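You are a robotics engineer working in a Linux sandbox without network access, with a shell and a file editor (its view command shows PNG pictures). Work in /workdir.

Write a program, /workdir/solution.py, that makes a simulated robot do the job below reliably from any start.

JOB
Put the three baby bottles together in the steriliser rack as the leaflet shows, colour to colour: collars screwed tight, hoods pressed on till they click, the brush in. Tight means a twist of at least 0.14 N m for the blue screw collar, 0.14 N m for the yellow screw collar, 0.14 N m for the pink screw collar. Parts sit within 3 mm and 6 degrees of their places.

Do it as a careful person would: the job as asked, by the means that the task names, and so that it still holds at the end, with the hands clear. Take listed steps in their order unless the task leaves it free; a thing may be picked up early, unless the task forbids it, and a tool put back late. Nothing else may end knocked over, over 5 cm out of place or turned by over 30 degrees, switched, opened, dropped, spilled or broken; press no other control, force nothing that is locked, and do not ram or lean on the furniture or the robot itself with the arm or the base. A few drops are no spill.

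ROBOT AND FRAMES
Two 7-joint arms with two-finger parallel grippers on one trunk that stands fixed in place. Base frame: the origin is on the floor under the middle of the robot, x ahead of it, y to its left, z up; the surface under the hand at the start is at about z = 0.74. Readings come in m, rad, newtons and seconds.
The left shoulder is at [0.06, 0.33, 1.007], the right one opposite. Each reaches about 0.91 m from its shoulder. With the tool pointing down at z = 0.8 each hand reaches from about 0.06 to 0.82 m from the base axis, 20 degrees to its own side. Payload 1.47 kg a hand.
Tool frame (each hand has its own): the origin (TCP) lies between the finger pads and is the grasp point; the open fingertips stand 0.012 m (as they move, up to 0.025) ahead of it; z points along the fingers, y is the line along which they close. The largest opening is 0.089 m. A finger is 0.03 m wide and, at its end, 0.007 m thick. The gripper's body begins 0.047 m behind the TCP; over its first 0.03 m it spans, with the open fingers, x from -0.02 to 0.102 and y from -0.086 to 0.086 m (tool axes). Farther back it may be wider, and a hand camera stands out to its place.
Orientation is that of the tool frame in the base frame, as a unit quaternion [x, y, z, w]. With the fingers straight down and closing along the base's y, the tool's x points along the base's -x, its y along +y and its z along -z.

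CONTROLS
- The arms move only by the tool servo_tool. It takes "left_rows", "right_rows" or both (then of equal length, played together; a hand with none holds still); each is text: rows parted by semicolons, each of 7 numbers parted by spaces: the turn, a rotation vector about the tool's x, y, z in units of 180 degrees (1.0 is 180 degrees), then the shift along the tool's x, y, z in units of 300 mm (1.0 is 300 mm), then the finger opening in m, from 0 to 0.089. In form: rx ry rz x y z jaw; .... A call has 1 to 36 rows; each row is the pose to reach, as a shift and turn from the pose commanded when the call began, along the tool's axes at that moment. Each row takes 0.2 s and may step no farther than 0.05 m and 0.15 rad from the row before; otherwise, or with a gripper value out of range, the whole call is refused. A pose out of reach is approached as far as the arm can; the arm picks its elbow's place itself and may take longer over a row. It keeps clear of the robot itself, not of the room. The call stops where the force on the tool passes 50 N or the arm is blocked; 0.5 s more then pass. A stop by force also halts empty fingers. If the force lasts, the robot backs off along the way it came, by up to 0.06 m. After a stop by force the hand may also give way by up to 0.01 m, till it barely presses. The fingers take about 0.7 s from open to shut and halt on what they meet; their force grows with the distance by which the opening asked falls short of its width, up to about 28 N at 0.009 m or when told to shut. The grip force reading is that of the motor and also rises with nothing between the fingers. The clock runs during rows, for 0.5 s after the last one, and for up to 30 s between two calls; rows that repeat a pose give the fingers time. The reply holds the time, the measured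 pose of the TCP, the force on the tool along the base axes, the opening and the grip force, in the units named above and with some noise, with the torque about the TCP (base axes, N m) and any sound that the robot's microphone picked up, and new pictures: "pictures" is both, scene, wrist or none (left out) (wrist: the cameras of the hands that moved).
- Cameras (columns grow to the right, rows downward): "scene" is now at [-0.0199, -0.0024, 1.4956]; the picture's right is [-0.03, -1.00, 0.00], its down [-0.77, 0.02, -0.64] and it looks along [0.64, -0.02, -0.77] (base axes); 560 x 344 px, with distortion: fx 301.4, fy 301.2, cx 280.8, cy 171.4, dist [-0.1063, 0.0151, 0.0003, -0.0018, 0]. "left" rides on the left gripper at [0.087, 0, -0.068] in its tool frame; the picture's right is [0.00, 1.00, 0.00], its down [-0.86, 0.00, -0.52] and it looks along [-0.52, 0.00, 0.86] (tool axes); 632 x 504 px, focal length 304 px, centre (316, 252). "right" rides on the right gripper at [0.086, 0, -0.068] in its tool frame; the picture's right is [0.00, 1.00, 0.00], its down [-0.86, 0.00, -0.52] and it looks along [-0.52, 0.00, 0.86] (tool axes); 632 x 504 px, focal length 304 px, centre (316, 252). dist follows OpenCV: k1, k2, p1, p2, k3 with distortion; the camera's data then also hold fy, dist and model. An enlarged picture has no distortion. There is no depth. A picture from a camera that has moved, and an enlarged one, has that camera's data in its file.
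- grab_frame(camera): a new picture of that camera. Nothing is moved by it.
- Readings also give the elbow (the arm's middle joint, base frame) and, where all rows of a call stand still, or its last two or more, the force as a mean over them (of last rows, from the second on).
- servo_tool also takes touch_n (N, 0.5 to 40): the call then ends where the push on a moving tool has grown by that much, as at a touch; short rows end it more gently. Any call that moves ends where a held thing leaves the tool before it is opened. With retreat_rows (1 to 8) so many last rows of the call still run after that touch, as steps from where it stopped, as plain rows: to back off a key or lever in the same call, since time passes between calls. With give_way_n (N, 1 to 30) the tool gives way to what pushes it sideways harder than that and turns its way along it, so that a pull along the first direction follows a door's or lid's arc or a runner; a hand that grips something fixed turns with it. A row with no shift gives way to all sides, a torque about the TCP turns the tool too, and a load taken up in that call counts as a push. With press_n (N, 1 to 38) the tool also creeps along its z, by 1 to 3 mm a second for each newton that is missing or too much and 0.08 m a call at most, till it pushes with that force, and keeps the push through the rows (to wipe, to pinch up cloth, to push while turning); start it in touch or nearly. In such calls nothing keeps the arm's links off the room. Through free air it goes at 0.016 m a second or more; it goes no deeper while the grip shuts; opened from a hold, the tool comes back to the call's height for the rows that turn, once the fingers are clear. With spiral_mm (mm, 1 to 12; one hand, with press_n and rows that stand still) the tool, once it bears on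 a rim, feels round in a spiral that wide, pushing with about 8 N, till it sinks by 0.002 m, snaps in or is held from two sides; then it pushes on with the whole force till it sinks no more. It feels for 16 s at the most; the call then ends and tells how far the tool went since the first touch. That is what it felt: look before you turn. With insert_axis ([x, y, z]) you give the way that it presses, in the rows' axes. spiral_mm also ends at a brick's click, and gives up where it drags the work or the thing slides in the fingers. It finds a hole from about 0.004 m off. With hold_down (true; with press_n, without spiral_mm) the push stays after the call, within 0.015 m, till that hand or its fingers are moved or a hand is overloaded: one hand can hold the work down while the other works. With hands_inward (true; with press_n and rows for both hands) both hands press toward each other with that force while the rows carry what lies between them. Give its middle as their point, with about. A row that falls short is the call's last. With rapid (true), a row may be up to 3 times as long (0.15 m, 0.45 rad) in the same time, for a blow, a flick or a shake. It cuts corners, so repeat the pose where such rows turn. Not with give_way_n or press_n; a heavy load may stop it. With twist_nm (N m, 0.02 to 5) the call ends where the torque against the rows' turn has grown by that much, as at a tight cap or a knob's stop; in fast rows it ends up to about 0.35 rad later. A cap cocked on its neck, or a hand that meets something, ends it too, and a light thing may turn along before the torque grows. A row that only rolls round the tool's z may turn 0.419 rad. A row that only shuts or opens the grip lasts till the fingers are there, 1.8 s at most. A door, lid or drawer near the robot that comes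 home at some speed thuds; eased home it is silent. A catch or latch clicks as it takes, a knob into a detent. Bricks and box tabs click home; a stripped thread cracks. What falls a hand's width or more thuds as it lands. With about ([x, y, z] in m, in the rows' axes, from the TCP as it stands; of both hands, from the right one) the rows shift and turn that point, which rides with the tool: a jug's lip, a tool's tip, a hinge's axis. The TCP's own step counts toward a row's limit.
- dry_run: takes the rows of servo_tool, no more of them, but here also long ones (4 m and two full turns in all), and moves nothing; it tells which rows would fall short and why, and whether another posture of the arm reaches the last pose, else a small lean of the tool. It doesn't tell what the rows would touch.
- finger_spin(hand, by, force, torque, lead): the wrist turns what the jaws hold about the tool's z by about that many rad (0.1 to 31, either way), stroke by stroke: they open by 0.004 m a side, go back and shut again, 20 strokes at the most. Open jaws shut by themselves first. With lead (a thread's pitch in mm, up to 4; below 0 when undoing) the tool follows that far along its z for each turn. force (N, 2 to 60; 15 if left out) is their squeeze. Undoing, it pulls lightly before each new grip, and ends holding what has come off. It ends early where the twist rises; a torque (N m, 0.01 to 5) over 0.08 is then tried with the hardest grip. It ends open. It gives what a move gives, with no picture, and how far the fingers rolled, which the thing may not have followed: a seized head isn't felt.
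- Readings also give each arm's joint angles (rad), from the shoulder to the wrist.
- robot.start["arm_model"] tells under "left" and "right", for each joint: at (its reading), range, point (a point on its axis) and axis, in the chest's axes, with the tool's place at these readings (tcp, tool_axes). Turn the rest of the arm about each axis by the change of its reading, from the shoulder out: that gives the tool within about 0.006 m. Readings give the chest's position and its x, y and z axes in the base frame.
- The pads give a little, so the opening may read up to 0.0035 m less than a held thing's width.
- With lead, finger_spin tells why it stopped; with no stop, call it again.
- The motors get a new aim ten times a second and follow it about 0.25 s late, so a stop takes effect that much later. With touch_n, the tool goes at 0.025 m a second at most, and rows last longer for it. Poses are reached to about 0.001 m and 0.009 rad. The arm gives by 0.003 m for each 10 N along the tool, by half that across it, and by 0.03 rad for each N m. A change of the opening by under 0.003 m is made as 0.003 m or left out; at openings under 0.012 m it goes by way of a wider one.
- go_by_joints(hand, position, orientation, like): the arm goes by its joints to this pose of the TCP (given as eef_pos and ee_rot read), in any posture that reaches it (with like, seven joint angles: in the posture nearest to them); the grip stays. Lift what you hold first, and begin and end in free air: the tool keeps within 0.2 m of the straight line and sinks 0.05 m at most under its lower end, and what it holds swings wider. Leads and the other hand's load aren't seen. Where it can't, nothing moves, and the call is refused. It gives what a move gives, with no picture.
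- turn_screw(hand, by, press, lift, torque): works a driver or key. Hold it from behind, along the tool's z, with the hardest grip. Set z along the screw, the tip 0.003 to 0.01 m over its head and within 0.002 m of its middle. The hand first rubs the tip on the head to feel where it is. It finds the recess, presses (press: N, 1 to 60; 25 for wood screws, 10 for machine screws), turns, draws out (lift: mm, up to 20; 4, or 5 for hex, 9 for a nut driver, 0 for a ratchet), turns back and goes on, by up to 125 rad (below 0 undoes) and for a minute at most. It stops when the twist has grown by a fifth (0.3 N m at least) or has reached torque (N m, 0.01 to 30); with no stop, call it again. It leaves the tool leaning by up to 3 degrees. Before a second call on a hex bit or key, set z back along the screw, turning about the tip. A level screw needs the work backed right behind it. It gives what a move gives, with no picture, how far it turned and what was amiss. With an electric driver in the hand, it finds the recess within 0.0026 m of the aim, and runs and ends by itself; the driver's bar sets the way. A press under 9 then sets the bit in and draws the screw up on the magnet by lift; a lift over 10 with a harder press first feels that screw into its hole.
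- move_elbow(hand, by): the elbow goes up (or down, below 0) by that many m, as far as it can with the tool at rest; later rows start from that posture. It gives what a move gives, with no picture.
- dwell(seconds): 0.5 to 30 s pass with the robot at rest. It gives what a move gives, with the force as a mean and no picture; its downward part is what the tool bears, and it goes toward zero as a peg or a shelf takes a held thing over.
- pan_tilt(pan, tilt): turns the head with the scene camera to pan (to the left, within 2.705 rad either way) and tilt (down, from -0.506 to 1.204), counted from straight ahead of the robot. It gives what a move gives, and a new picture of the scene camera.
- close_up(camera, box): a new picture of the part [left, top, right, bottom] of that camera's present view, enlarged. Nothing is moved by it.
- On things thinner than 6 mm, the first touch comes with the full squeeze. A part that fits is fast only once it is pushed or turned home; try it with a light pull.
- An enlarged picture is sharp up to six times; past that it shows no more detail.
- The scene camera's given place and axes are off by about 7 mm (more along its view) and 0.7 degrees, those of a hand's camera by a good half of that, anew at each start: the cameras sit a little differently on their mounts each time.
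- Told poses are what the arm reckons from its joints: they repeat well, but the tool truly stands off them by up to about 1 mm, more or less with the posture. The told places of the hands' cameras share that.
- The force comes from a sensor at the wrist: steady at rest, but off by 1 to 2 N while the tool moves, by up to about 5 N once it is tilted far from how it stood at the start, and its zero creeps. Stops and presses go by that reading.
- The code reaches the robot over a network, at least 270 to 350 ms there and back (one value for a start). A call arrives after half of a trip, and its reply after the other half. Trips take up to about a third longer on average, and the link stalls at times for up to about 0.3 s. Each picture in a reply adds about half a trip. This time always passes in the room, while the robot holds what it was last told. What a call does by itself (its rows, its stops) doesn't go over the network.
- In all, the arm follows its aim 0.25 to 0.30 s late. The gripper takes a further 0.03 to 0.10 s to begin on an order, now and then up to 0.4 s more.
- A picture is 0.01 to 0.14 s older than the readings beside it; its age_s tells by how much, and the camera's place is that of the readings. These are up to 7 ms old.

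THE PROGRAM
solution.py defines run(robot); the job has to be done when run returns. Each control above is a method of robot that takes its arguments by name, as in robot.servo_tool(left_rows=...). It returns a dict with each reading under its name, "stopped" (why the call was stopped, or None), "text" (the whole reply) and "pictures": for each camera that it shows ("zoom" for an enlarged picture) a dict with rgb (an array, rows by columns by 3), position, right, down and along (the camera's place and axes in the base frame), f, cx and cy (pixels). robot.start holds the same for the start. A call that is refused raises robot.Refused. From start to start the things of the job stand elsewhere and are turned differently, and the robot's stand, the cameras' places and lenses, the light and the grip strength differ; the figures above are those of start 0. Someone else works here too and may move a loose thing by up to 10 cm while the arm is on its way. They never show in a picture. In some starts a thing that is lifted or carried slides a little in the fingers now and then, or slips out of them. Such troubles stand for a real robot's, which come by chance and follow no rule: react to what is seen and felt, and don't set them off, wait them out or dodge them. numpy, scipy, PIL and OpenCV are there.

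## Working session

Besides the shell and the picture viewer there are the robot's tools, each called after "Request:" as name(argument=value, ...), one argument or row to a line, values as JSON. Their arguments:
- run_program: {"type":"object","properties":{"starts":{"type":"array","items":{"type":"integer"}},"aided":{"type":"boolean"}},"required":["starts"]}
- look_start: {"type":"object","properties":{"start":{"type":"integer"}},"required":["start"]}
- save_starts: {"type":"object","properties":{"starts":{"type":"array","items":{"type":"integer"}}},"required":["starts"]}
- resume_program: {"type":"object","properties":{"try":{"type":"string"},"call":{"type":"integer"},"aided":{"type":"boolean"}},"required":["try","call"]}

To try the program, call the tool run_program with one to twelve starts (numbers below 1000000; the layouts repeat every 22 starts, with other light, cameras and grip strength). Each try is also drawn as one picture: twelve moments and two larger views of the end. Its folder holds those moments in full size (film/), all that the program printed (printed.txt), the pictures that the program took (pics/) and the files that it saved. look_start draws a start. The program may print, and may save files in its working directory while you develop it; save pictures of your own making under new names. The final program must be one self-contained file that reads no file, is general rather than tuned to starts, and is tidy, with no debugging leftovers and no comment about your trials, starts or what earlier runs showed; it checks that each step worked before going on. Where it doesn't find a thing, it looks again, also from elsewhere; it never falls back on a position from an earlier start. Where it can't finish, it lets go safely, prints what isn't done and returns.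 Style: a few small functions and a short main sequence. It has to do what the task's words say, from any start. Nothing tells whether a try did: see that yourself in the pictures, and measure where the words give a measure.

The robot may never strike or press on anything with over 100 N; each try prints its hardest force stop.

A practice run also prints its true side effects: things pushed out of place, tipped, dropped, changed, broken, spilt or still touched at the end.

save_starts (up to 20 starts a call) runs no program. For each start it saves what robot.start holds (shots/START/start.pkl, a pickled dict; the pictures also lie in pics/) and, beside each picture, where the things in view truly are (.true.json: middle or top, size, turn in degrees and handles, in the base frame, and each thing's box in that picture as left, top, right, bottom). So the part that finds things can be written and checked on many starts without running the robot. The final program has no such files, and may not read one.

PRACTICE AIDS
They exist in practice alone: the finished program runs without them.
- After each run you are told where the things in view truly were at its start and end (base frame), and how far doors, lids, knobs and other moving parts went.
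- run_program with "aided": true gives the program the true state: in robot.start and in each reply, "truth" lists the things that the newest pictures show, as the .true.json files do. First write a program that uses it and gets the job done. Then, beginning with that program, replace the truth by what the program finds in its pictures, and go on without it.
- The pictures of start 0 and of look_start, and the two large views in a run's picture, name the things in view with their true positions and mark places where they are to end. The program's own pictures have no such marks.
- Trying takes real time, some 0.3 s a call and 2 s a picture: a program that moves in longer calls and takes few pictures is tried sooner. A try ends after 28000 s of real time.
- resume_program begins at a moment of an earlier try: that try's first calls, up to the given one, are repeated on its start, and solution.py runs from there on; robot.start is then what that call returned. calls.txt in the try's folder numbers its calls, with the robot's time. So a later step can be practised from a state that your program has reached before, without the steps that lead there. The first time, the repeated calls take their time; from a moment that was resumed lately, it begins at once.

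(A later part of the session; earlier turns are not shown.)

```bash
cd /workdir; cat src/e_plan.py; cat src/spy.py; cat src/dbg.py
```

```text
# ---------------------------------------------------------------- planning

# Where each kind can be gripped, in mm: the width there, the height on its axis, how far the fingertips pass that
# point and how far a slanted finger keeps toward the top; then a cost for the less secure places.
HOLDS = {'brush': [(22, 92, 14, 0, 0), (16, 55, 10, 0, .3)],
         'bottle': [(55, 72, 15, 0, 0), (40, 105, 7, 0, .8), (55, 25, 12, 0, .3)],
         'vent': [(40, 60.5, 8, 0, 0), (40, 60.5, 8, 10, .1), (40, 60.5, 5.5, 0, .3), (40, 60.5, 5.5, 10, .5),
                  (40, 60.5, 5.5, -10, .5), (17, 72.5, 6, 11, .8)],
         'teat': [(30, 14, 5, 11, 0), (11, 37, 5, 0, 1)],
         'collar': [(52, 13, 9, 0, 0), (52, 16, 6, 0, .3), (52, 7, 6, 0, .6)],
         'hood': [(49, 15, 10, 0, 0), (49, 19, 6, 0, .3)]}
STEADYING = [(55, 58, 12, 0, 0), (55, 68, 12, 0, 0)]
SETTLING, TURNING, PRESSING = HOLDS['vent'][-1:], HOLDS['collar'][:1], [(0, 43, 0, 0, 0)]
# The last stretch over which a part is twisted as it goes into its seat.
TWISTS = {'brush': .022, 'bottle': .033, 'collar': .018, 'hood': .013}
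GAP, TILT, SPINS, SLANTS = .005, 1.75, np.arange(24) * np.pi / 12, np.r_[0:181:15, 97]
Grasp = namedtuple('Grasp', 'pose width cost')
Way = namedtuple('Way', 'cost hand grasp tool joints')
NO_WAY = Way(np.inf, None, None, None, None)
LAST_RESORT = 20  # the cost from which a detour is preferred


def clearance(tools, boxes, obstacles):
    """For each tool pose, the distance from the boxes to the nearest of the balls, up to 3 cm."""
    least, places = np.full(len(tools), .03), tools[:, :3, 3]
    obstacles = obstacles[norm(obstacles[:, :3] - places.mean(0), axis=1) < .45 + np.ptp(places, axis=0).sum() / 2]
    local, reach = (obstacles[:, :3] - places[:, None]) @ tools[:, :3, :3], obstacles[:, 3:] + .03
    i, j = np.nonzero(((local > boxes[:, 0].min(0) - reach) & (local < boxes[:, 1].max(0) + reach)).all(2))
    out = np.maximum(boxes[:, 0] - local[i, j, None], local[i, j, None] - boxes[:, 1])
    np.minimum.at(least, i, (norm(np.maximum(out, 0), axis=2) + np.minimum(out.max(2), 0)).min(1) - obstacles[j, 3])
    return least


def sweep(width, gap):
    """The space that the gripper needs to come up to a part and close on it."""
    return gripper_boxes(width, gap) - [[0, 0, .08], [0, 0, 0]]


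def hover(tool):
    return moved(backed(tool, .08), UP * .04)


def cloud(parts):
    return balls(np.vstack([np.zeros((0, 3))] + [part.points for part in parts]), 0)


def grasps(part, holds=None, slants=SLANTS):
    """The tool poses in the part's frame that close on it at the holds, slanted from its axis by so many degrees."""
    found, own = [], cloud([part.at(np.eye(4))])
    for (*lengths, cost), slant, flip in itertools.product(holds or HOLDS[part.kind], slants, (0, np.pi)):
        width, height, depth, aside = np.divide(lengths, 1000)
        offset = frame(p=[aside * np.sin(np.radians(slant)), 0, depth - fingertip(width)])
        pose = spun(pointing(UP * height, 0, slant) @ offset, flip)
        if (slant % 180 or not flip) and clearance(pose[None], sweep(width, 0), own)[0] > -.0015:
            end_on, askance = norm((pose @ CAMERA)[:2, 3]) < .06, slant > 45 and (slant <= 90 or lean(part.pose) < 1)
            vague = part.kind == 'teat' and (end_on or askance or width < .02)  # not exact enough for its narrow fit
            found.append(Grasp(pose, width, cost + .4 * end_on + LAST_RESORT * vague))
    return found


def surroundings(scene, things):
    """Balls that stand for the things, the leaflet, the edges of the board and the rack, and the robot's trunk."""
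    rims = [carry(pose, wireframe([np.array([[*-half, -.001], [*half, 0]])], .012))
            for pose, half in ((scene.board, BOARD), (scene.rack @ frame(p=X * .022), PLATE))]
    return np.vstack([cloud(things), balls(np.vstack(rims), 0), balls(scene.leaflet, .008),
                      balls(np.linspace(UP * .7, UP * 1.6, 15), .06)])


def room(scene, tools, boxes, obstacles):
    """The clearance of the boxes at each tool pose from the obstacles, the ground and the wall."""
    points = corners(boxes) @ tools[:, :3, :3].transpose(0, 2, 1) + tools[:, None, :3, 3]
    least = np.minimum(points[..., 2] - scene.ground(points), WALL - carry(inv(scene.board), points)[..., 1]).min(1)
    if (above := least > -.005).any():
        least[above] = np.minimum(least[above], clearance(tools[above], boxes, obstacles))
    return least


def elbow_room(scene, hand, joints, obstacles):
    """The clearance of the arm in each posture from the obstacles, the ground and the wall."""
    links = hand.links(joints)
    centres = links[..., :3]
    gaps = np.minimum(centres[..., 2] - scene.ground(centres, .04), WALL - carry(inv(scene.board), centres)[..., 1])
    for radius in np.unique(obstacles[:, 3]):
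        tree = KDTree(obstacles[obstacles[:, 3] == radius, :3])
        gaps = np.minimum(gaps, tree.query(centres, distance_upper_bound=.3)[0] - radius)
    return (gaps - links[..., 3]).min(1)


def effort(scene, hand, tools, obstacles):
    """The postures for the tool poses and the strain of coming to them from above; infinite where the arm cannot."""
    joints, strains = hand.solve(tools)
    above, reached = hand.approach(np.array([hover(tool) for tool in tools]), joints)
    clear = np.minimum(*(elbow_room(scene, hand, each, obstacles) for each in (joints, above))) > 0
    smooth = np.abs(above - joints).max(1) < .8
    return joints, np.where(reached & clear & smooth, np.maximum(strains, strain(above)), np.inf)


def ways(scene, hand, part, options, beside=None, twisting=False, apart=-.002):
    """For each grasp and each spin about the part's axis, the way for the hand to hold the part where it is.

    Ways that are blocked or out of reach cost infinity; a hand that carries the part already is allowed a little more.
    beside is the other arm's body, if that isn't at rest. apart is how far the fingers keep from the part's stack.
    """
    own, rest = scene.things(part)
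    if beside is None:
        beside = hand.other.body(hand.other.rest, hand.other.posture(hand.other.rest), WIDE) + [0, 0, 0, .04]
    obstacles, own = np.vstack([surroundings(scene, rest), beside]), cloud(own)
    tilt, heading = lean(part.pose), np.arctan2(*part.pose[1::-1, 2])
    pose = part.pose if np.sin(tilt) < .1 else stance(part.pose[:3, 3], tilt, heading)
    tools = np.array([spun(pose, spin) for spin in SPINS]) @ np.array([grasp.pose for grasp in options])[:, None]
    rooms = np.array([np.minimum(room(scene, row, boxes, obstacles), 3 * (clearance(row, boxes, own) - apart))
                      for row, boxes in zip(tools, (sweep(grasp.width, GAP) for grasp in options))])
    tilts = np.pi - lean(tools)
    costs, joints = np.full(rooms.shape, np.inf), np.zeros((*rooms.shape, 7))
    free = (rooms > .001 - .004 * bool(hand.held)) & (tilts < TILT + .2 * bool(hand.held))
    if free.any():
        joints[free], costs[free] = effort(scene, hand, tools[free], obstacles)
    costs += tilts ** 2 + 2 * np.clip(1 - rooms / .012, 0, 1) ** 2 + [[grasp.cost] for grasp in options]
    if twisting:
        costs = np.max([np.roll(costs, shift, 1) for shift in (-1, 0, 1)], 0)
    costs += .08 * np.abs(joints - hand.joints).max(-1)
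    costs += sum(norm((tools - tool) * [1, 1, 1, 10], axis=(2, 3)) < .5 for tool in scene.tried)
    return [[Way(cost, hand, grasp, tool, posture) for cost, tool, posture in zip(*row)]
            for grasp, *row in zip(options, costs, tools, joints)]


def cheapest(options):
    """The way or plan that costs least."""
    return min(options, key=lambda option: option[0], default=NO_WAY)


def placings(scene, hand, goal, options):
    """For each grasp, the best way to hold a part at the goal."""
    return [cheapest(row) for row in ways(scene, hand, goal, options, twisting=goal.kind in TWISTS and goal.flat)]


def plan_move(scene, rig, part, goal):
    """The best way to take the part so that the same grasp can hold it at the goal, at the cost of both."""
    options, plans = grasps(part), []
    for hand in rig.hands:
        takes = [take for take in map(cheapest, ways(scene, hand, part, options, apart=.001)) if take.cost < np.inf]
        puts = placings(scene.without([part]), hand, goal, [take.grasp for take in takes]) if takes else []
        plans += [take._replace(cost=take.cost + put.cost) for take, put in zip(takes, puts)]
    return cheapest(plans)


def resting_places(scene, part):
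    """The part on free places away from the rack: upright if it can stand, or lying with its top toward the robot."""
    places = carry(scene.board, list(itertools.product((-.24, -.08, .02), (-.32, -.24, .24, .32), [0])))
    places = [place for place in sorted(places, key=lambda place: norm(place - part.middle))
              if all(norm((place - thing.middle)[:2]) > .1 for thing in scene.things(part)[1])]
    lying = min((rest[0] for rest in RESTS[part.kind]), key=lambda tilt: abs(tilt - 90))
    attitudes = [(0, 0)] * (part.kind != 'vent') + [(lying, heading) for heading in (180, 120, 240, 60, 300)]
    for attitude, place in itertools.product(attitudes, places[:3]):
        goal = part.at(stance(place, *np.radians(attitude)) @ frame(p=-UP * part.shape.height / 2))
        yield goal.at(moved(goal.pose, -UP * scene.gap(goal)))


def plan_shift(scene, rig, part, seat=None):
    """A way to take the part and a place to lay it down; given a seat, one from which it can be taken there."""
    if min(cheapest(sum(ways(scene, hand, part, grasps(part)), [])).cost for hand in rig.hands) < np.inf:
        for goal in resting_places(scene, part):
            way = plan_move(scene, rig, part, goal)
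            if way.cost < np.inf and (not seat or plan_move(scene.without([part]), rig, goal, seat).cost < LAST_RESORT):
                return way, goal
    return NO_WAY, None


def plan_screwing(scene, rig, slot):
    """The way to steady the bottle, the way to grip its collar with the other hand, and the angle of a stroke."""
    bottle, collar, plans = scene.seat('bottle', slot), scene.seat('collar', slot), []
    for holder in rig.hands:
        rows = ways(scene, holder, bottle, grasps(bottle, STEADYING, (56, 64, 72, 80)))
        for hold in (way for row in rows for way in sorted(row, key=lambda way: way.cost)[:2] if way.cost < np.inf):
            beside = holder.body(hold.tool, hold.joints, hold.grasp.width)
            turns = ways(scene, holder.other, collar, grasps(collar, TURNING, [0]), beside)[0]
            for start, count in itertools.product(range(len(SPINS)), (3, 4, 5, 6, 7)):
                cost = hold.cost + max(turns[start - i].cost for i in range(count + 1)) + 16 / count
                plans.append((cost, hold, turns[start], SPINS[count]))
    return cheapest([*plans, (np.inf, None, None, 0)])


def lifted(hand, pose, level):
    """The pose raised to the level, and drawn toward the shoulder by as much as that would stretch the arm."""
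    wrist, rise = backed(pose, WRIST)[:3, 3] - hand.shoulder, max(level - pose[2, 3], 0)
    radius = np.sqrt(max(norm(wrist) - rise / 4, .64) ** 2 - (wrist[2] + rise) ** 2)
    return moved(pose, [*wrist[:2] * min(radius / norm(wrist[:2]) - 1, 0), rise])


def swing_room(scene, hand, start, end, obstacles):
    """The room to spare in a swing of the joints, which must also pass over every loose part wherever it may be."""
    joints = np.linspace(start, end, 19)
    path, boxes = hand.forward(joints)[0], hand.boxes()
    points, chord = path[:, :3, 3], np.linspace(*path[[0, -1], :3, 3], 19)
    return min((path[:, 2, :3] @ corners(boxes).T + points[:, 2:]).min() - scene.canopy(),
               room(scene, path, boxes, obstacles).min(), elbow_room(scene, hand, joints, obstacles).min() + .01,
               points[:, 2].min() - chord[:, 2].min() + .06, .2 - norm(points - chord, axis=1).max())


def plan_swings(scene, hand, goal, posture):
    """Poses and postures from over the hand to over the goal: the fewest and lowest that leave room to spare."""
    other, plans = hand.other, []
    obstacles = np.vstack([surroundings(scene, scene.things()[1]), other.body(other.pose, other.joints, other.width)])
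    lowest = min(hand.aim[2, 3], goal[2, 3])
    for count, level in itertools.product((2, 3, 4), np.arange(lowest, max(lowest + .01, 1.15), .025)):
        ends = np.array([lifted(hand, pose, level) for pose in (hand.aim, goal)])
        seeds = np.linspace(*hand.approach(ends, np.array([hand.joints, posture]))[0], count)
        poses = hand.forward(seeds)[0]
        poses[:, :3, 3], poses[[0, -1]] = np.linspace(*ends[:, :3, 3], count), ends
        postures, reached = hand.approach(poses, seeds)
        if reached[1:].all():
            spare = min(swing_room(scene, hand, *leg, obstacles) for leg in zip(postures, postures[1:]))
            plans.append((spare, poses, postures))
            if spare > .02:
                break
    if not plans:
        raise Trouble(f'the {hand.name} arm finds no way')
    return best(plans)[0][1:]


# ================= development only
import glob, os, pickle, time, traceback
np.set_printoptions(precision=4, suppress=True, linewidth=200)
class Spy:
    def __init__(s, robot):
        s.r, s.n, s.start, s.Refused, s.last, s.truth = robot, 0, robot.start, robot.Refused, robot.start, {}
        s.log = open('trace.txt', 'w'); s.t0 = time.time()
    def __getattr__(s, name):
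        def f(**k):
            try: r = getattr(s.r, name)(**k)
            except s.Refused as e:
                s.log.write(f"    REFUSED {name} { {a: np.round(b, 3).tolist() for a, b in k.items() if a in ('position', 'orientation', 'like')} } {str(e)[:400]}\n"); raise
            s.n += 1; s.last = r
            extra = ' | '.join(l for l in r['text'].split('\n') if 'joints allow' not in l and not l.startswith(('left_', 'right_', 'clock', 'chest', 'head', 'truth')))
            hs = [h for h in ('left', 'right') if h + '_rows' in k or k.get('hand') == h]
            a = {x: (v.count(';') + 1 if x.endswith('rows') else v) for x, v in k.items() if x not in ('position', 'orientation', 'like') and v != 'none'}
            if 'like' in k and np.abs(np.subtract(k['like'], r[k['hand'] + '_joint angles'])).max() > .5: extra += f" OFFPOSTURE like={np.round(k['like'], 2).tolist()}"
            s.log.write(f"#{s.n} t={r['clock']} real={time.time()-s.t0:.0f} {name[:5]} {a} " + ' '.join(f"p={r[h+'_eef_pos']} F={r[h+'_ft_force']} M={r[h+'_moment']} w={r[h+'_grip_width']} g={r[h+'_finger_force']} q={np.round(r[h+'_joint angles'],2).tolist()}" for h in hs) + f" {extra[:260]}\n"); s.log.flush()
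            return r
        return f
SPY = None; RESUME = None; FITS = 0; STOP = globals().get('STOP')
def say(*a):
    SPY.log.write('    ' + ' '.join(map(str, a)) + '\n'); SPY.log.flush()
_View = View.__init__
def _view(self, picture, tcp, width, mount, gains):
    _View(self, picture, tcp, width, mount, gains)
    os.makedirs('v', exist_ok=True); self.file = os.path.abspath(f"v/{SPY.n:04d}_{int(abs(tcp[1])*1e4)}.pkl")
    self.truth = SPY.last.get('truth')
    pickle.dump(({**picture, 'rgb': cv2.imencode('.png', picture['rgb'])[1]}, tcp, width, mount, gains, self.truth), open(self.file, 'wb'))
View.__init__ = _view
KINDS = {'bottle': 'bottle', 'collar': 'collar', 'hood': 'hood', 'tube': 'vent', 'teat': 'teat', 'brush': 'brush'}
def versus(part, truth):
    T = [t for t in truth or [] if KINDS.get(t['name'].split()[-1]) == part.kind]
    if not T: return ''
    t = min(T, key=lambda t: norm(part.middle - t['centre']))
    return f"err={np.round((part.middle - t['centre'])*1000,1)} tilt {np.degrees(lean(part.pose)):.1f}/{t.get('tilt')}"
_track = track
def track(parts, views, doubt, about=None):
    global FITS
    score, motion = _track(parts, views, doubt, about); FITS += 1; p = parts[len(parts) // 2]; q = p.at(motion @ p.pose)
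    pickle.dump(([tuple(x) for x in parts], [(v.file, v.screens, [tuple(t) for t in v.things]) for v in views], doubt, about, motion, score), open(f'v/fit{FITS:03d}.pkl', 'wb'))
    SPY.log.write(f"      fit{FITS} {'held ' if about is not None else ''}{p.name} n={len(views)} was={agreement(parts, views):.2f} score={score:.2f} d={np.round((q.middle-p.middle)*1000,1)} rot={np.degrees(norm(np.cross(p.pose[:3,2],q.pose[:3,2]))):.1f} {versus(q, views[-1].truth) if views else ''}\n")
    return score, motion
_Rig = Rig.__init__
def _rig(self, robot):
    if RESUME is None: return _Rig(self, robot)
    class R: start = RESUME['start']
    _Rig(self, R); self.robot, self.state = robot, robot.start
    for h, d in zip(self.hands, RESUME['hands']): h.__dict__.update(d)
Rig.__init__ = _rig
_survey = survey; _perform = perform; _run = run; _withdraw = withdraw
def survey(scene, rig, attempt, *a):
    global RESUME
    if attempt > globals().get('MOST', 99) and len(scene.done) < len(JOBS): raise SystemExit
    if RESUME is not None and not RESUME.get('used'):
        RESUME['used'] = True; scene.board, scene.rack, scene.leaflet, scene.done, L = RESUME['scene']; scene.loose = [Part(*p) for p in L]
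        for hand in rig.hands: hand.rest[1, 3] = np.clip(scene.board[1, 3] + .41 * hand.side, -.52, .52)
        return
    _survey(scene, rig, attempt, *a)
    say(f'survey #{SPY.n} rack', scene.rack[:3, 3], len(scene.loose), 'loose;', len(scene.done), 'done')
    for p in scene.loose: SPY.log.write(f'      {p.name} {p.middle} tilt {np.degrees(lean(p.pose)):.0f}\n')
def perform(scene, rig, kind, slot):
    pickle.dump(dict(start=RESUME['start'] if RESUME else SPY.start, n=SPY.n, clock=rig.state['clock'], pos=rig.state['left_eef_pos'] + rig.state['right_eef_pos'],
                     scene=(scene.board, scene.rack, scene.leaflet, set(scene.done), [tuple(p) for p in scene.loose]),
                     hands=[dict(aim=h.aim, jaw=h.jaw, span=h.span, engaged=h.engaged) for h in rig.hands]), open(f'ck_{SPY.n:04d}.pkl', 'wb'))
    if STOP and kind == STOP: raise SystemExit
    say(f"== {kind} {slot} #{SPY.n} t={rig.state['clock']} real={time.time()-SPY.t0:.0f}")
    try: _perform(scene, rig, kind, slot)
    except Trouble as t:
        SPY.log.write(f'    TROUBLE {t}\n' + ''.join(traceback.format_tb(t.__traceback__)[-3:])); raise
_feasible = feasible
def feasible(way, part):
    w = _feasible(way, part)
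    SPY.log.write(f'      way {w.hand.name} cost={w.cost:.1f} w={w.grasp.width:.3f} slant={180-np.degrees(lean(w.grasp.pose)):.0f} tilt={180-np.degrees(lean(w.tool)):.0f} p={w.tool[:3,3]} q={np.round(w.joints,2)}\n')
    return w
def run(robot):
    global SPY, RESUME
    SPY = Spy(robot)
    if robot.start['clock'] > 1:
        s = robot.start
        for f in sorted(glob.glob('/workdir/runs/*/ck_*.pkl'), key=os.path.getmtime)[::-1]:
            c = pickle.load(open(f, 'rb'))
            if abs(c['clock'] - s['clock']) < .5 and np.abs(np.subtract(c['pos'], s['left_eef_pos'] + s['right_eef_pos'])).max() < .002: RESUME = c; break
        SPY.n = RESUME['n']; print('resumed', f)
        s['pictures'] = {**RESUME['start']['pictures'], **(s.get('pictures') or {})}
    try: _run(SPY)
    except SystemExit: pass
    print(f'real {time.time()-SPY.t0:.0f} s, sim {SPY.last["clock"]} s')
import json,pickle,time
from PIL import Image
np.set_printoptions(precision=4, suppress=True, linewidth=200)
def start(s): return pickle.load(open(f'/workdir/shots/{s}/start.pkl','rb'))
def calib(st): return {h:(find_mount(st['pictures'][h],st[h+'_grip_width']),white_balance(st['pictures'][h]['rgb'])) for h in('left','right')}
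def load_log(run):
    st=start(run.split('start')[1]); C=calib(st); V={}
    for p in pickle.load(open(f'/workdir/runs/{run}/log.pkl','rb')):
        h=p['hand']; s=p['state']
        if h!='scene': V[p['name']]=View(p,s[h+'_eef_pos'],s[h+'_grip_width'],*C[h]); V[p['name']].state=s
    for h in C: V['s'+h[0]]=View(st['pictures'][h],st[h+'_eef_pos'],st[h+'_grip_width'],*C[h])
    return V
def truth(s):
    th={}
    for c in ('scene','left','right'):
        for t in json.load(open(f'/workdir/shots/{s%22}/pics/000_{c}.true.json'))['things']: th[(t['name'],tuple(t['centre']))]=t
    return list(th.values())
KIND={'bottle':'bottle','collar':'collar','hood':'hood','tube':'vent','teat':'teat','brush':'brush','rack':'rack'}
def kc(t):
    w=t['name'].split(); k=KIND.get(w[-1],'other')
    return k,(w[0] if k in('bottle','collar','hood') else 'orange' if k=='teat' else 'teal')
def draw(view,items,k=1,gamma=0.8,crop=None):
    im=(255*np.clip(view.rgb,0,1)**gamma).astype(np.uint8); im=cv2.resize(im,None,fx=k,fy=k,interpolation=cv2.INTER_CUBIC)
    for e in edges(items,[view],.002):
        for u,f,m in zip(view.pixel(e.points),e.found,e.miss): cv2.circle(im,tuple(((u*k-.5)*16).astype(int)),16,(255,255,255) if f and abs(m)<max(1/e.scale,.0007) else (255,0,0),-1,cv2.LINE_AA,4)
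    if crop:
        c=(view.pixel(items[0].middle)*k).astype(int); im=np.pad(im,((crop,crop),(crop,crop),(0,0))); c=np.clip(c,0,view.size*k); im=im[c[1]:c[1]+2*crop,c[0]:c[0]+2*crop]
    return im
def sheet(ims,cols,name='/workdir/v.png',scale=1):
    h=max(i.shape[0] for i in ims); w=max(i.shape[1] for i in ims); M=np.zeros((h*((len(ims)+cols-1)//cols),w*cols,3),np.uint8)
    for k,i in enumerate(ims): M[h*(k//cols):h*(k//cols)+i.shape[0],w*(k%cols):w*(k%cols)+i.shape[1]]=i
    if scale!=1: M=cv2.resize(M,None,fx=scale,fy=scale,interpolation=cv2.INTER_AREA)
    Image.fromarray(M).save(name)
SURVEYS=[0,1,2,3,5,10,12,13,15,18,19,21]
class FakeRobot:
    def __init__(s,n): s.start=start(n)
def load_scene(s):
    sc=Scene(); sc.board,sc.rack,sc.leaflet,L=pickle.load(open(f'/workdir/dev/scene{s}.pkl','rb')); sc.loose=[Part(*p) for p in L]; return sc
def wtxt(sc,w,part):
    r=room(sc,w.tool[None],sweep(w.grasp.width,GAP),surroundings(sc,sc.things(part)[1]))[0]
    return f"{np.degrees(np.pi-lean(w.tool)):.0f}/{r*1000:.0f}"
def upto(s,job):
    sc=load_scene(s); rig=Rig(FakeRobot(s))
    for h in rig.hands: h.rest[1,3]=np.clip(sc.board[1,3]+.41*h.side,-.52,.52)
    for h in rig.hands: rig.state[h.name+'_joint angles']=h.posture(h.rest)
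    for j in JOBS[:JOBS.index(job)]: sc.done.add(j)
    gone={k for k,_ in JOBS if all(j in sc.done for j in JOBS if j[0]==k)}
    sc.loose=[p for p in sc.loose if p.kind not in gone]; return sc,rig
def why(sc,hand,part,G,beside=None):
    own,rest=sc.things(part)
    if beside is None: beside=hand.other.body(hand.other.rest,hand.other.posture(hand.other.rest),WIDE)+[0,0,0,.04]
    obs=np.vstack([surroundings(sc,rest),beside])
    for g in G:
        tools=np.array([spun(part.pose,a)@g.pose for a in SPINS]); B=sweep(g.width,GAP)
        r=room(sc,tools,B,obs); gr=room(sc,tools,B,obs[:0]); o=clearance(tools,B,cloud(own)); q,ok=hand.solve(tools); ok=ok<np.inf; q2,ok2=hand.approach(np.array([hover(t) for t in tools]),q); ok2&=strain(q2)<np.inf; jump=np.abs(q2-q).max(1)>.8; ac=elbow_room(sc,hand,q,obs)>0; ac2=elbow_room(sc,hand,q2,obs)>0
        txt=''.join('_' if gr[i]<.001 else 'x' if r[i]<.001 else 'o' if o[i]<-.001 else 't' if np.pi-lean(tools[i])>TILT else 'r' if not ok[i] else 'h' if not ok2[i] else 'j' if jump[i] else 'a' if not ac[i] else 'A' if not ac2[i] else str(min(9,int(r[i]*1000))) for i in range(24))
        if set(txt)!={'_'}: print(hand.name[0],f'{g.width*1000:.0f} h{g.pose[2,3]*1000:.0f} {180-np.degrees(lean(g.pose)):4.0f} {"top" if g.pose[2,0]>=0 else "bot"}',txt)
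def load_view(f,screens=None,things=()):
    p,tcp,w,m,g,tr=pickle.load(open(f,'rb')); v=View({**p,'rgb':cv2.imdecode(p['rgb'],1)},tcp,w,m,g); v.truth=tr
    if screens: v.screens=screens
    v.things=[Part(*t) for t in things]
    return v
def load_fit(run,n):
    P,V,doubt,about,motion,score=pickle.load(open(f'/workdir/runs/{run}/v/fit{n:03d}.pkl','rb'))
    return [Part(*p) for p in P],[load_view(*v) for v in V],doubt,about,motion,score
def show_fits(run,ns,cols=4,scale=.6):
    ims=[]
    for n in ns:
        P,V,doubt,about,motion,score=load_fit(run,n); im=draw(V[-1],[p.at(motion@p.pose) for p in P])
        cv2.putText(im,f'{n} {P[0].name} {score:.2f}',(5,28),0,1,(0,0,0),4); cv2.putText(im,f'{n} {P[0].name} {score:.2f}',(5,28),0,1,(255,255,0),2); ims.append(im)
    sheet(ims,cols,scale=scale)
def load_ck(run,n):
    c=pickle.load(open(f'/workdir/runs/{run}/ck_{n:04d}.pkl','rb')); sc=Scene(); sc.board,sc.rack,sc.leaflet,sc.done,L=c['scene']; sc.loose=[Part(*p) for p in L]
    class R: start=c['start']
    rig=Rig(R); rig.state=dict(rig.state)
    for h,d in zip(rig.hands,c['hands']):
        h.rest[1,3]=np.clip(sc.board[1,3]+.41*h.side,-.52,.52); h.__dict__.update(d); rig.state[h.name+'_joint angles']=h.posture(h.aim)
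        rig.state[h.name+'_eef_pos']=h.aim[:3,3]; rig.state[h.name+'_ee_rot']=Rotation.from_matrix(h.aim[:3,:3]).as_quat()
    return sc,rig
```

```bash
cd /workdir; cat src/c_find.py; cat dev/mock.py; cat dev/screws.py; cat dev/sub.py
```

```text
# ---------------------------------------------------------------- finding

def rings(rack):
    return [Part('ring', colour, rack @ frame(p=Y * offset)) for colour, offset in SLOTS.items()]


def kinds_of(colour):
    return [kind for kind in RESTS if OWN_COLOURS.get(kind, colour if colour in SLOTS else None) == colour]


def best(pairs, count=None):
    return sorted(pairs, key=lambda pair: -pair[0])[:count]


def same(a, b):
    return a.kind == b.kind and norm(a.middle - b.middle) < .012


def sits(part, seat):
    """Whether the part is in its seat, as nearly as a picture tells."""
    x, y, z = part.middle - seat.middle
    return np.hypot(x, y) < .0045 and z < .009 and lean(part.pose) < .14


def overlap(a, b):
    """Whether two guesses explain the same patch of colour."""
    a, b = (carry(part.pose, part.shape.faces[part.shape.coloured, ::4].reshape(-1, 3)) for part in (a, b))
    return (norm(a[:, None] - b, axis=2).min(1) < .008).mean() > .2


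def nearest(views, point, count=4):
    """The views that see the point from closest by."""
    return sorted((v for v in views if v.shows(point[None])[0]), key=lambda v: norm(v.eye - point))[:count]


def find_board(views):
    """The pose of the green board's top, its y along the long side, or None."""
    grid = level_grid(BOARD_TOP)
    green = cv2.morphologyEx((votes(views, 'green', grid) > .5).astype(np.uint8), cv2.MORPH_OPEN, np.ones((3, 3)))
    if green.sum() < 5000:
        return None
    patch = max(cv2.findContours(green, cv2.RETR_EXTERNAL, cv2.CHAIN_APPROX_NONE)[0], key=cv2.contourArea)[:, 0]
    middle, size, angle = cv2.minAreaRect(grid[patch[:, 1], patch[:, 0], :2] * 1000)
    if np.abs(np.sort(size) / 1000 - BOARD * 2).max() < .03:
        return stance([*np.divide(middle, 1000), BOARD_TOP], 0, np.radians((angle + 45) % 90 - 45))


def find_leaflet(views, board):
    """Points on the leaflet, which leans behind the board; the three bottles drawn on it mark its middle."""
    slope = board @ stance([.176, 0, TABLE - BOARD_TOP], np.radians(30))
    y, z = np.meshgrid(np.arange(-.15, .2, .002), np.arange(.025, .11, .002))
    drawn = np.prod([votes(views, colour, carry(slope, np.stack([0 * y, y + offset / 3, z], -1))).mean(0) + .02
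                     for colour, offset in SLOTS.items()], 0)
    middle = y[0, drawn >= drawn.max() * .9]
    y, z = np.meshgrid(np.arange(middle.min() - .215, middle.max() + .225, .012), np.arange(0, .32, .012))
    return carry(slope, np.stack([0 * y, y, z], -1)).reshape(-1, 3)


def find_rack(views, found, last):
    """The pose of the foot of the rack's middle ring, its y toward the blue one, or None."""
    poses = [stance((a + b) / 2 + UP * RACK_TOP, 0, np.arctan2(*(b - a)[1::-1]) - np.pi / 2)
             for a, b in itertools.product(found['pink'], found['blue']) if abs(norm(b - a) - 2 * SLOTS['blue']) < .04]
    poses = [fit(rings(pose), views, STANDING, COARSE + FINE) @ pose for pose in poses + [last] if pose is not None]
    for score, pose in best([(agreement(rings(pose), views), pose) for pose in poses], 1):
        if score > .25:
            return stance([*pose[:2, 3], RACK_TOP], 0, rotvec(pose)[2])


class Scene:
    """What is known of the table: the fixed things, the rack, the jobs done and the loose parts.

    tried holds the tool poses that were used since a job last went well.
    """

    def __init__(self):
        self.board = self.rack = self.leaflet = None
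        self.done, self.loose, self.tried = set(), [], []

    def without(self, parts):
        scene = copy.copy(self)
        scene.loose = [other for other in self.loose if not any(other is part for part in parts)]
        return scene

    def seat(self, kind, slot):
        """The part in its place in the rack."""
        place = [0, SLOTS[slot], SEATS[kind]] if slot in SLOTS else SOCKET
        sunk = THREAD if kind == 'collar' and ('screwing', slot) in self.done else 0
        return Part(kind, OWN_COLOURS.get(kind, slot), self.rack @ frame(p=place - UP * sunk))

    def stack(self, slot):
        """The ring or the socket, and the parts in it from the bottom up."""
        socket = Part('socket', None, self.rack @ frame(p=SOCKET))
        base = next((ring for ring in rings(self.rack) if ring.colour == slot), socket)
        return [base] + [self.seat(kind, slot) for kind in SEATS if (kind, slot) in self.done]

    def landmarks(self):
        """The rings, the bottles in them and the topmost parts on those."""
        return [part for stack in map(self.stack, SLOTS) for part in stack[:2] + stack[2:][-1:]]

    def move_rack(self, motion):
        pose = motion @ self.rack
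        self.rack = stance([*pose[:2, 3], RACK_TOP], 0, rotvec(pose)[2])

    def things(self, part=None):
        """Everything that stands on the table, apart from the part: what it is stacked with, and the rest."""
        pegs = [Part('peg', None, self.board @ frame(p=place)) for place in PEGS]
        own, rest = [thing for slot in PLACES for thing in self.stack(slot)], self.loose + pegs
        if part is None:
            return [], own + rest
        near = [norm((thing.middle - part.middle)[:2]) < .02 for thing in own]
        rest += [thing for thing, is_near in zip(own, near) if not is_near]
        own = [thing for thing, is_near in zip(own, near) if is_near]
        return [[thing for thing in group if not same(thing, part)] for group in (own, rest)]

    def canopy(self):
        """The height of the tallest loose part."""
        return max([RACK_TOP] + [part.top for part in self.loose])

    def ground(self, points, margin=0.):
        """The height of the table, the board or the rack's plate under each point."""
        on_board = (np.abs(carry(inv(self.board), points)[..., :2]) < BOARD + margin).all(-1)
        on_rack = (np.abs(carry(inv(self.rack), points)[..., :2] - [.022, 0]) < PLATE + margin).all(-1)
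        return np.where(on_rack, RACK_TOP, np.where(on_board, BOARD_TOP, TABLE))

    def gap(self, part, margin=0.):
        points = part.points
        return (points[:, 2] - self.ground(points, margin)).min()

    def settled(self, part, eye):
        """The part slid along the line of sight till it rests on the ground, if it nearly does."""
        gap, ray = self.gap(part), part.middle - eye
        return part.at(moved(part.pose, -ray * gap / ray[2])) if abs(gap) < .005 else part

    def slot_under(self, point):
        """The ring or the socket over which the point lies, or None."""
        return next((slot for slot in PLACES if norm((self.stack(slot)[0].middle - point)[:2]) < .025), None)

    def score(self, part, views):
        """How well the part agrees with the views, and with resting on the ground unless it lies on a stack."""
        astray = 0 if self.slot_under(part.middle) else max(self.gap(part, .004), -self.gap(part, -.004)) - .002
        return agreement([part], views) - np.clip(30 * astray, 0, .2) + .12 * part.flat

    def explain(self, kind, colour, spot, views, flat):
        """The score and the pose of the best guess at a part over the spot: one that stands flat, or one that lies."""
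        tried = []
        for tilt, aside, height in (rest for rest in RESTS[kind] if flat == (rest[0] % 180 == 0)):
            for heading in np.arange(0, 360, 30 if not flat else 60 if aside else 360):
                part = Part(kind, colour, stance(spot, *np.radians([tilt, heading])) @ frame(p=[aside, 0, -height]))
                part = part.at(moved(part.pose, -UP * self.gap(part, -.004)))
                part = fitted(part, views[:3], STANDING if flat else RESTING, COARSE)
                tried.append((self.score(part, views), part))
        tried = [fitted(part, views, STANDING if flat else FREE, COARSE[-1:] + FINE) for _, part in best(tried, 3)]
        return best([(self.score(part, views), part) for part in tried], 1)

    def candidates(self, colour, spot, views):
        views, found = nearest(views, spot + UP * (BOARD_TOP + .02)), []
        for flat in (True, False):
            if not any(score > .82 for score, _ in found):
                found += [pair for kind in kinds_of(colour) for pair in self.explain(kind, colour, spot, views, flat)]
        return found

    def may_hold_part(self, spot):
        """Whether the spot lies on the table, off the leaflet and outside the rack's rings."""
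        return (abs(carry(inv(self.board), spot)[1]) < .585 and norm((self.leaflet - spot)[:, :2], axis=1).min() > .012
                and all(norm((ring.pose[:3, 3] - spot)[:2]) > .03 for ring in rings(self.rack)))

    def wanted(self, part):
        """How many parts like this one have yet to be seated."""
        return sum(job[0] == part.kind and self.seat(*job).colour == part.colour for job in set(JOBS) - self.done)

    def find_parts(self, views, found):
        """Finds the loose parts anew; those that still lie as they did need no search."""
        pairs = []
        for part in self.loose:
            near = nearest(views, part.middle)
            part = fitted(part, near, STANDING if part.flat else FREE)
            pairs.append((self.score(part, near), part))
        kept = [part for score, part in pairs if score > .65]
        for colour, places in found.items():
            known = [part.points for part in kept if part.colour == colour]
            for spot in filter(self.may_hold_part, places):
                if all(norm((points - spot)[:, :2], axis=1).min() > .015 for points in known):
                    pairs += self.candidates(colour, spot, views)
        self.loose = []
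        for score, part in best(pairs):
            alike = [other for other in self.loose if other.colour == part.colour]
            room = sum(other.kind == part.kind for other in alike) < self.wanted(part)
            if score > SURE and room and not any(overlap(part, other) for other in alike):
                self.loose.append(part)

    def on_stack(self, kind, slot, views):
        """The part as the views show it in or about its seat, and how well they agree."""
        seat = self.seat(kind, slot)
        views = [view.among(self.things()[1], seat.middle) for view in nearest(views, seat.middle)]
        if kind == 'brush':  # the socket hides the knob's outline, but not its colour
            return seat, votes(views, seat.colour, carry(seat.pose, seat.shape.faces[seat.shape.coloured])).max()
        (score, motion), askew = (track([seat], views, doubt) for doubt in (SEATED, FREE))
        if askew[0] > score + (.02 if kind == 'vent' else .15):  # a vent's flat disc looks much the same askew
            score, motion = askew
        part = seat.at(motion @ seat.pose)
        return part, agreement([part], views, 1)

    def check_stack(self, slot, views):
        """Takes back the steps whose parts do not top the stack as they should; one that sits askew is loose again."""
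        for seat in self.stack(slot)[:0:-1]:
            part, score = self.on_stack(seat.kind, slot, views)
            if score > GONE and sits(part, seat):
                break
            if score > GONE and (FASTENINGS.get(seat.kind), slot) in self.done:
                self.done.remove((FASTENINGS[seat.kind], slot))
                break
            self.done -= {job for job in JOBS[JOBS.index((seat.kind, slot)):] if job[1] == slot}
            if score > SURE:
                self.loose.append(part)
                break

    def find_on_stacks(self, views):
        """Looks on the stacks for the parts that are missing from the table."""
        for kind, slot in (job for job in map(self.next_for, PLACES) if job and job[0] in SEATS):
            seat = self.seat(kind, slot)
            if sum(part.name == seat.name for part in self.loose) < self.wanted(seat):
                part, score = self.on_stack(kind, slot, views)
                if score > SURE and sits(part, seat):
                    self.done.add((kind, slot))
                elif score > SURE and not any(same(part, other) for other in self.loose):
                    self.loose.append(part)

    def next_for(self, slot):
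        return next((job for job in JOBS if job[1] == slot and job not in self.done), None)

    def update(self, views):
        """Takes in a survey of the table; tells whether the board and the rack were found."""
        if self.board is None:
            self.board = find_board(views)
        found = {colour: spots(views, colour) for colour in HUES if colour != 'green'}
        rack = find_rack(views, found, self.rack)
        if self.board is None or rack is None:
            return False
        self.rack, self.leaflet = rack, find_leaflet(views, self.board)
        for slot in PLACES:
            if all(self.slot_under(part.middle) != slot for part in self.loose):
                self.check_stack(slot, views)
        self.find_parts(views, found)
        self.find_on_stacks(views)
        return True
class Mock:
    Refused=KeyError
    def __init__(s,n):
        s.start=start(n); s.st=dict(s.start); s.rows=0; s.calls=0; s.turned=0
    def go_by_joints(s,hand,position,orientation,like):
        s.calls+=1; s.st=dict(s.st); s.st['text']=''; s.st['stopped']=None
        s.st[hand+'_eef_pos']=position; s.st[hand+'_ee_rot']=orientation; s.st[hand+'_joint angles']=like; return s.st
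    def servo_tool(s,**k):
        s.calls+=1; s.st=dict(s.st); s.st['text']='heard: snap' if 'press_n' in k else ''; s.st['stopped']=None
        for h in RIG.hands:
            if h.name+'_rows' in k:
                R=np.array([r.split() for r in k[h.name+'_rows'].split(';')],float); s.rows+=len(R); assert len(R)<=36
                Ts=[np.eye(4)]+[frame(turn(r[:3]*np.pi),r[3:6]*.3) for r in R]
                for a,b in zip(Ts,Ts[1:]): assert close(a,b,.05,.15),'step'
                assert 0<=R[-1,6]<=.089
                T=h.pose@Ts[-1]; q,ok=h.approach(T[None],h.joints[None])
                if len(R)>12 and 'touch_n' not in k and 'press_n' not in k: q,ok=h.posture(T)[None],[True]
                if not ok[0]: OUT.append(f'!UNREACHED {T[:3,3]} {np.round(q[0],1)}')
                s.st[h.name+'_eef_pos']=T[:3,3].tolist(); s.st[h.name+'_ee_rot']=Rotation.from_matrix(T[:3,:3]).as_quat().tolist(); s.st[h.name+'_joint angles']=q[0].tolist()
                s.st[h.name+'_grip_width']=R[-1,6] or h.span
        return s.st
_R=Rig.__init__
def _r(self,robot):
    global RIG; _R(self,robot); RIG=self
Rig.__init__=_r
class MV:
    def __init__(s,h): s.tool=h.pose; s.screens=[]; s.things=[]; s.eye=(h.pose@CAMERA)[:3,3]
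    def among(s,*a): return s
Hand.view=lambda h:MV(h)
def track(*a): return .9,np.eye(4)
def agreement(*a): return .9
def fit(*a): return np.eye(4)
def inspect(*a): pass
def stroke(hand,angle):
    hand.grip(0); hand.move(threaded(hand.aim,angle)); return True
def upd(self,views):
    if self.rack is None: self.__dict__.update(MAKE(S).__dict__)
    return True
Scene.update=upd
MAKE=globals().get('MAKE',load_scene)
_f=feasible
def feasible(w,p):
    w=_f(w,p)
    if VERBOSE: OUT.append(f"{p.kind[:2]}{w.hand.name[0]}{w.grasp.width*1000:.0f}:{w.cost:.1f}/{180-np.degrees(lean(w.tool)):.0f}{'NEG' if w.joints[5]<0 else ''}")
    elif w.cost>3.5: OUT.append(f"{p.kind[:2]}:{w.cost:.1f}")
    return w
_ps=plan_swings
def plan_swings(scene,hand,goal,posture):
    t=time.time(); poses,post=_ps(scene,hand,goal,posture); o=hand.other
    if not len(poses): OUT.append('!NOSWING'); return poses,post
    obs=np.vstack([surroundings(scene,scene.things()[1]),o.body(o.pose,o.joints,o.width)])
    spare=min(swing_room(scene,hand,*leg,obs) for leg in zip(post,post[1:])); SW.append((len(poses)-1,spare,time.time()-t,poses[0][2,3]-hand.aim[2,3],poses[-1][2,3]-goal[2,3]))
    if spare<.02: OUT.append(f'[spare {spare*1000:.0f} legs {len(poses)-1} z {poses[0][2,3]:.2f} {hand.name[0]} {hand.held.kind if hand.held else ""}]')
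    return poses,post
VERBOSE=globals().get('VERBOSE')
for S in SS:
    OUT=[]; SW=[]; t0=time.time(); m=Mock(S); run(m); SW=np.array(SW)
    print(S,f'{time.time()-t0:.0f}s rows {m.rows} calls {m.calls} swings {len(SW)} legs {np.bincount(SW[:,0].astype(int))[1:]} t {SW[:,2].sum():.0f} lift {SW[:,3].max():.2f} {SW[:,4].max():.2f}',' '.join(OUT),flush=True)
import glob,re,os
rig=Rig(FakeRobot(0)); H={'left':rig.hands[0],'right':rig.hands[1]}
ALL=[]
for d in RUNS:
    cur=None; out=[]
    for l in open(d+'/trace.txt'):
        if l.startswith('    == '):
            cur=dict(F0=0,name=l.split()[2],tot=0,last=None,stops=[],Fopen=0,M=0,n=0) if 'screwing' in l else None
            if cur: out.append(cur)
        elif cur is not None and 'way ' in l: cur['hand']=l.split()[1]
        elif cur is not None and l.startswith('#') and cur.get('hand') and cur['hand']+'_rows' in l:
            q=np.array(eval(re.search(r'q=(\[.*?\])',l)[1])); T=H[cur['hand']].forward(q[None])[0][0]
            g=float(re.search(r' g=(\S+)',l)[1]); F=np.array(eval(re.search(r'F=(\[.*?\])',l)[1])); M=eval(re.search(r'M=(\[.*?\])',l)[1])
            if g>15:
                if cur['last'] is not None: a=rotvec(inv(cur['last'])@T)[2]; cur['tot']+=a; cur['in']+=a
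                else: cur['in']=0; cur['n']+=1
                cur['last']=T; cur['M']=M[2]
                if 'torque grew' in l: cur['stops'].append(f"{cur['n']}:{np.degrees(cur['in']):.0f}")
            else:
                if cur['last'] is not None: cur['Fopen']=max(cur['Fopen'],norm(F-cur['F0']))
                else: cur['F0']=F
                cur['last']=None
    out=[c for c in out if c['n']]
    ALL+=[np.degrees(c['tot']) for c in out]
    print(os.path.basename(d),int(d.split('start')[1])%22,' | '.join(f"{c['name'][0]} {np.degrees(c['tot']):.0f} M{c['M']:.2f} F{c['Fopen']:.1f} {','.join(c['stops'])}" for c in out))
print(np.percentile(ALL,[0,1,2,5,25,50,75,100]))
def sub(p,*pairs):
    p='/workdir/src/'+p; s=open(p).read()
    for a,b in zip(pairs[::2],pairs[1::2]):
        assert s.count(a)==1,(p,a,s.count(a)); s=s.replace(a,b)
    open(p,'w').write(s)
def swap(p,first,last,new):
    """replace from the text first up to (not including) the text last"""
    p='/workdir/src/'+p; s=open(p).read(); assert s.count(first)==1,(first,s.count(first)); a=s.index(first); b=s.index(last,a+1) if last else len(s)
    open(p,'w').write(s[:a]+new+s[b:])
```

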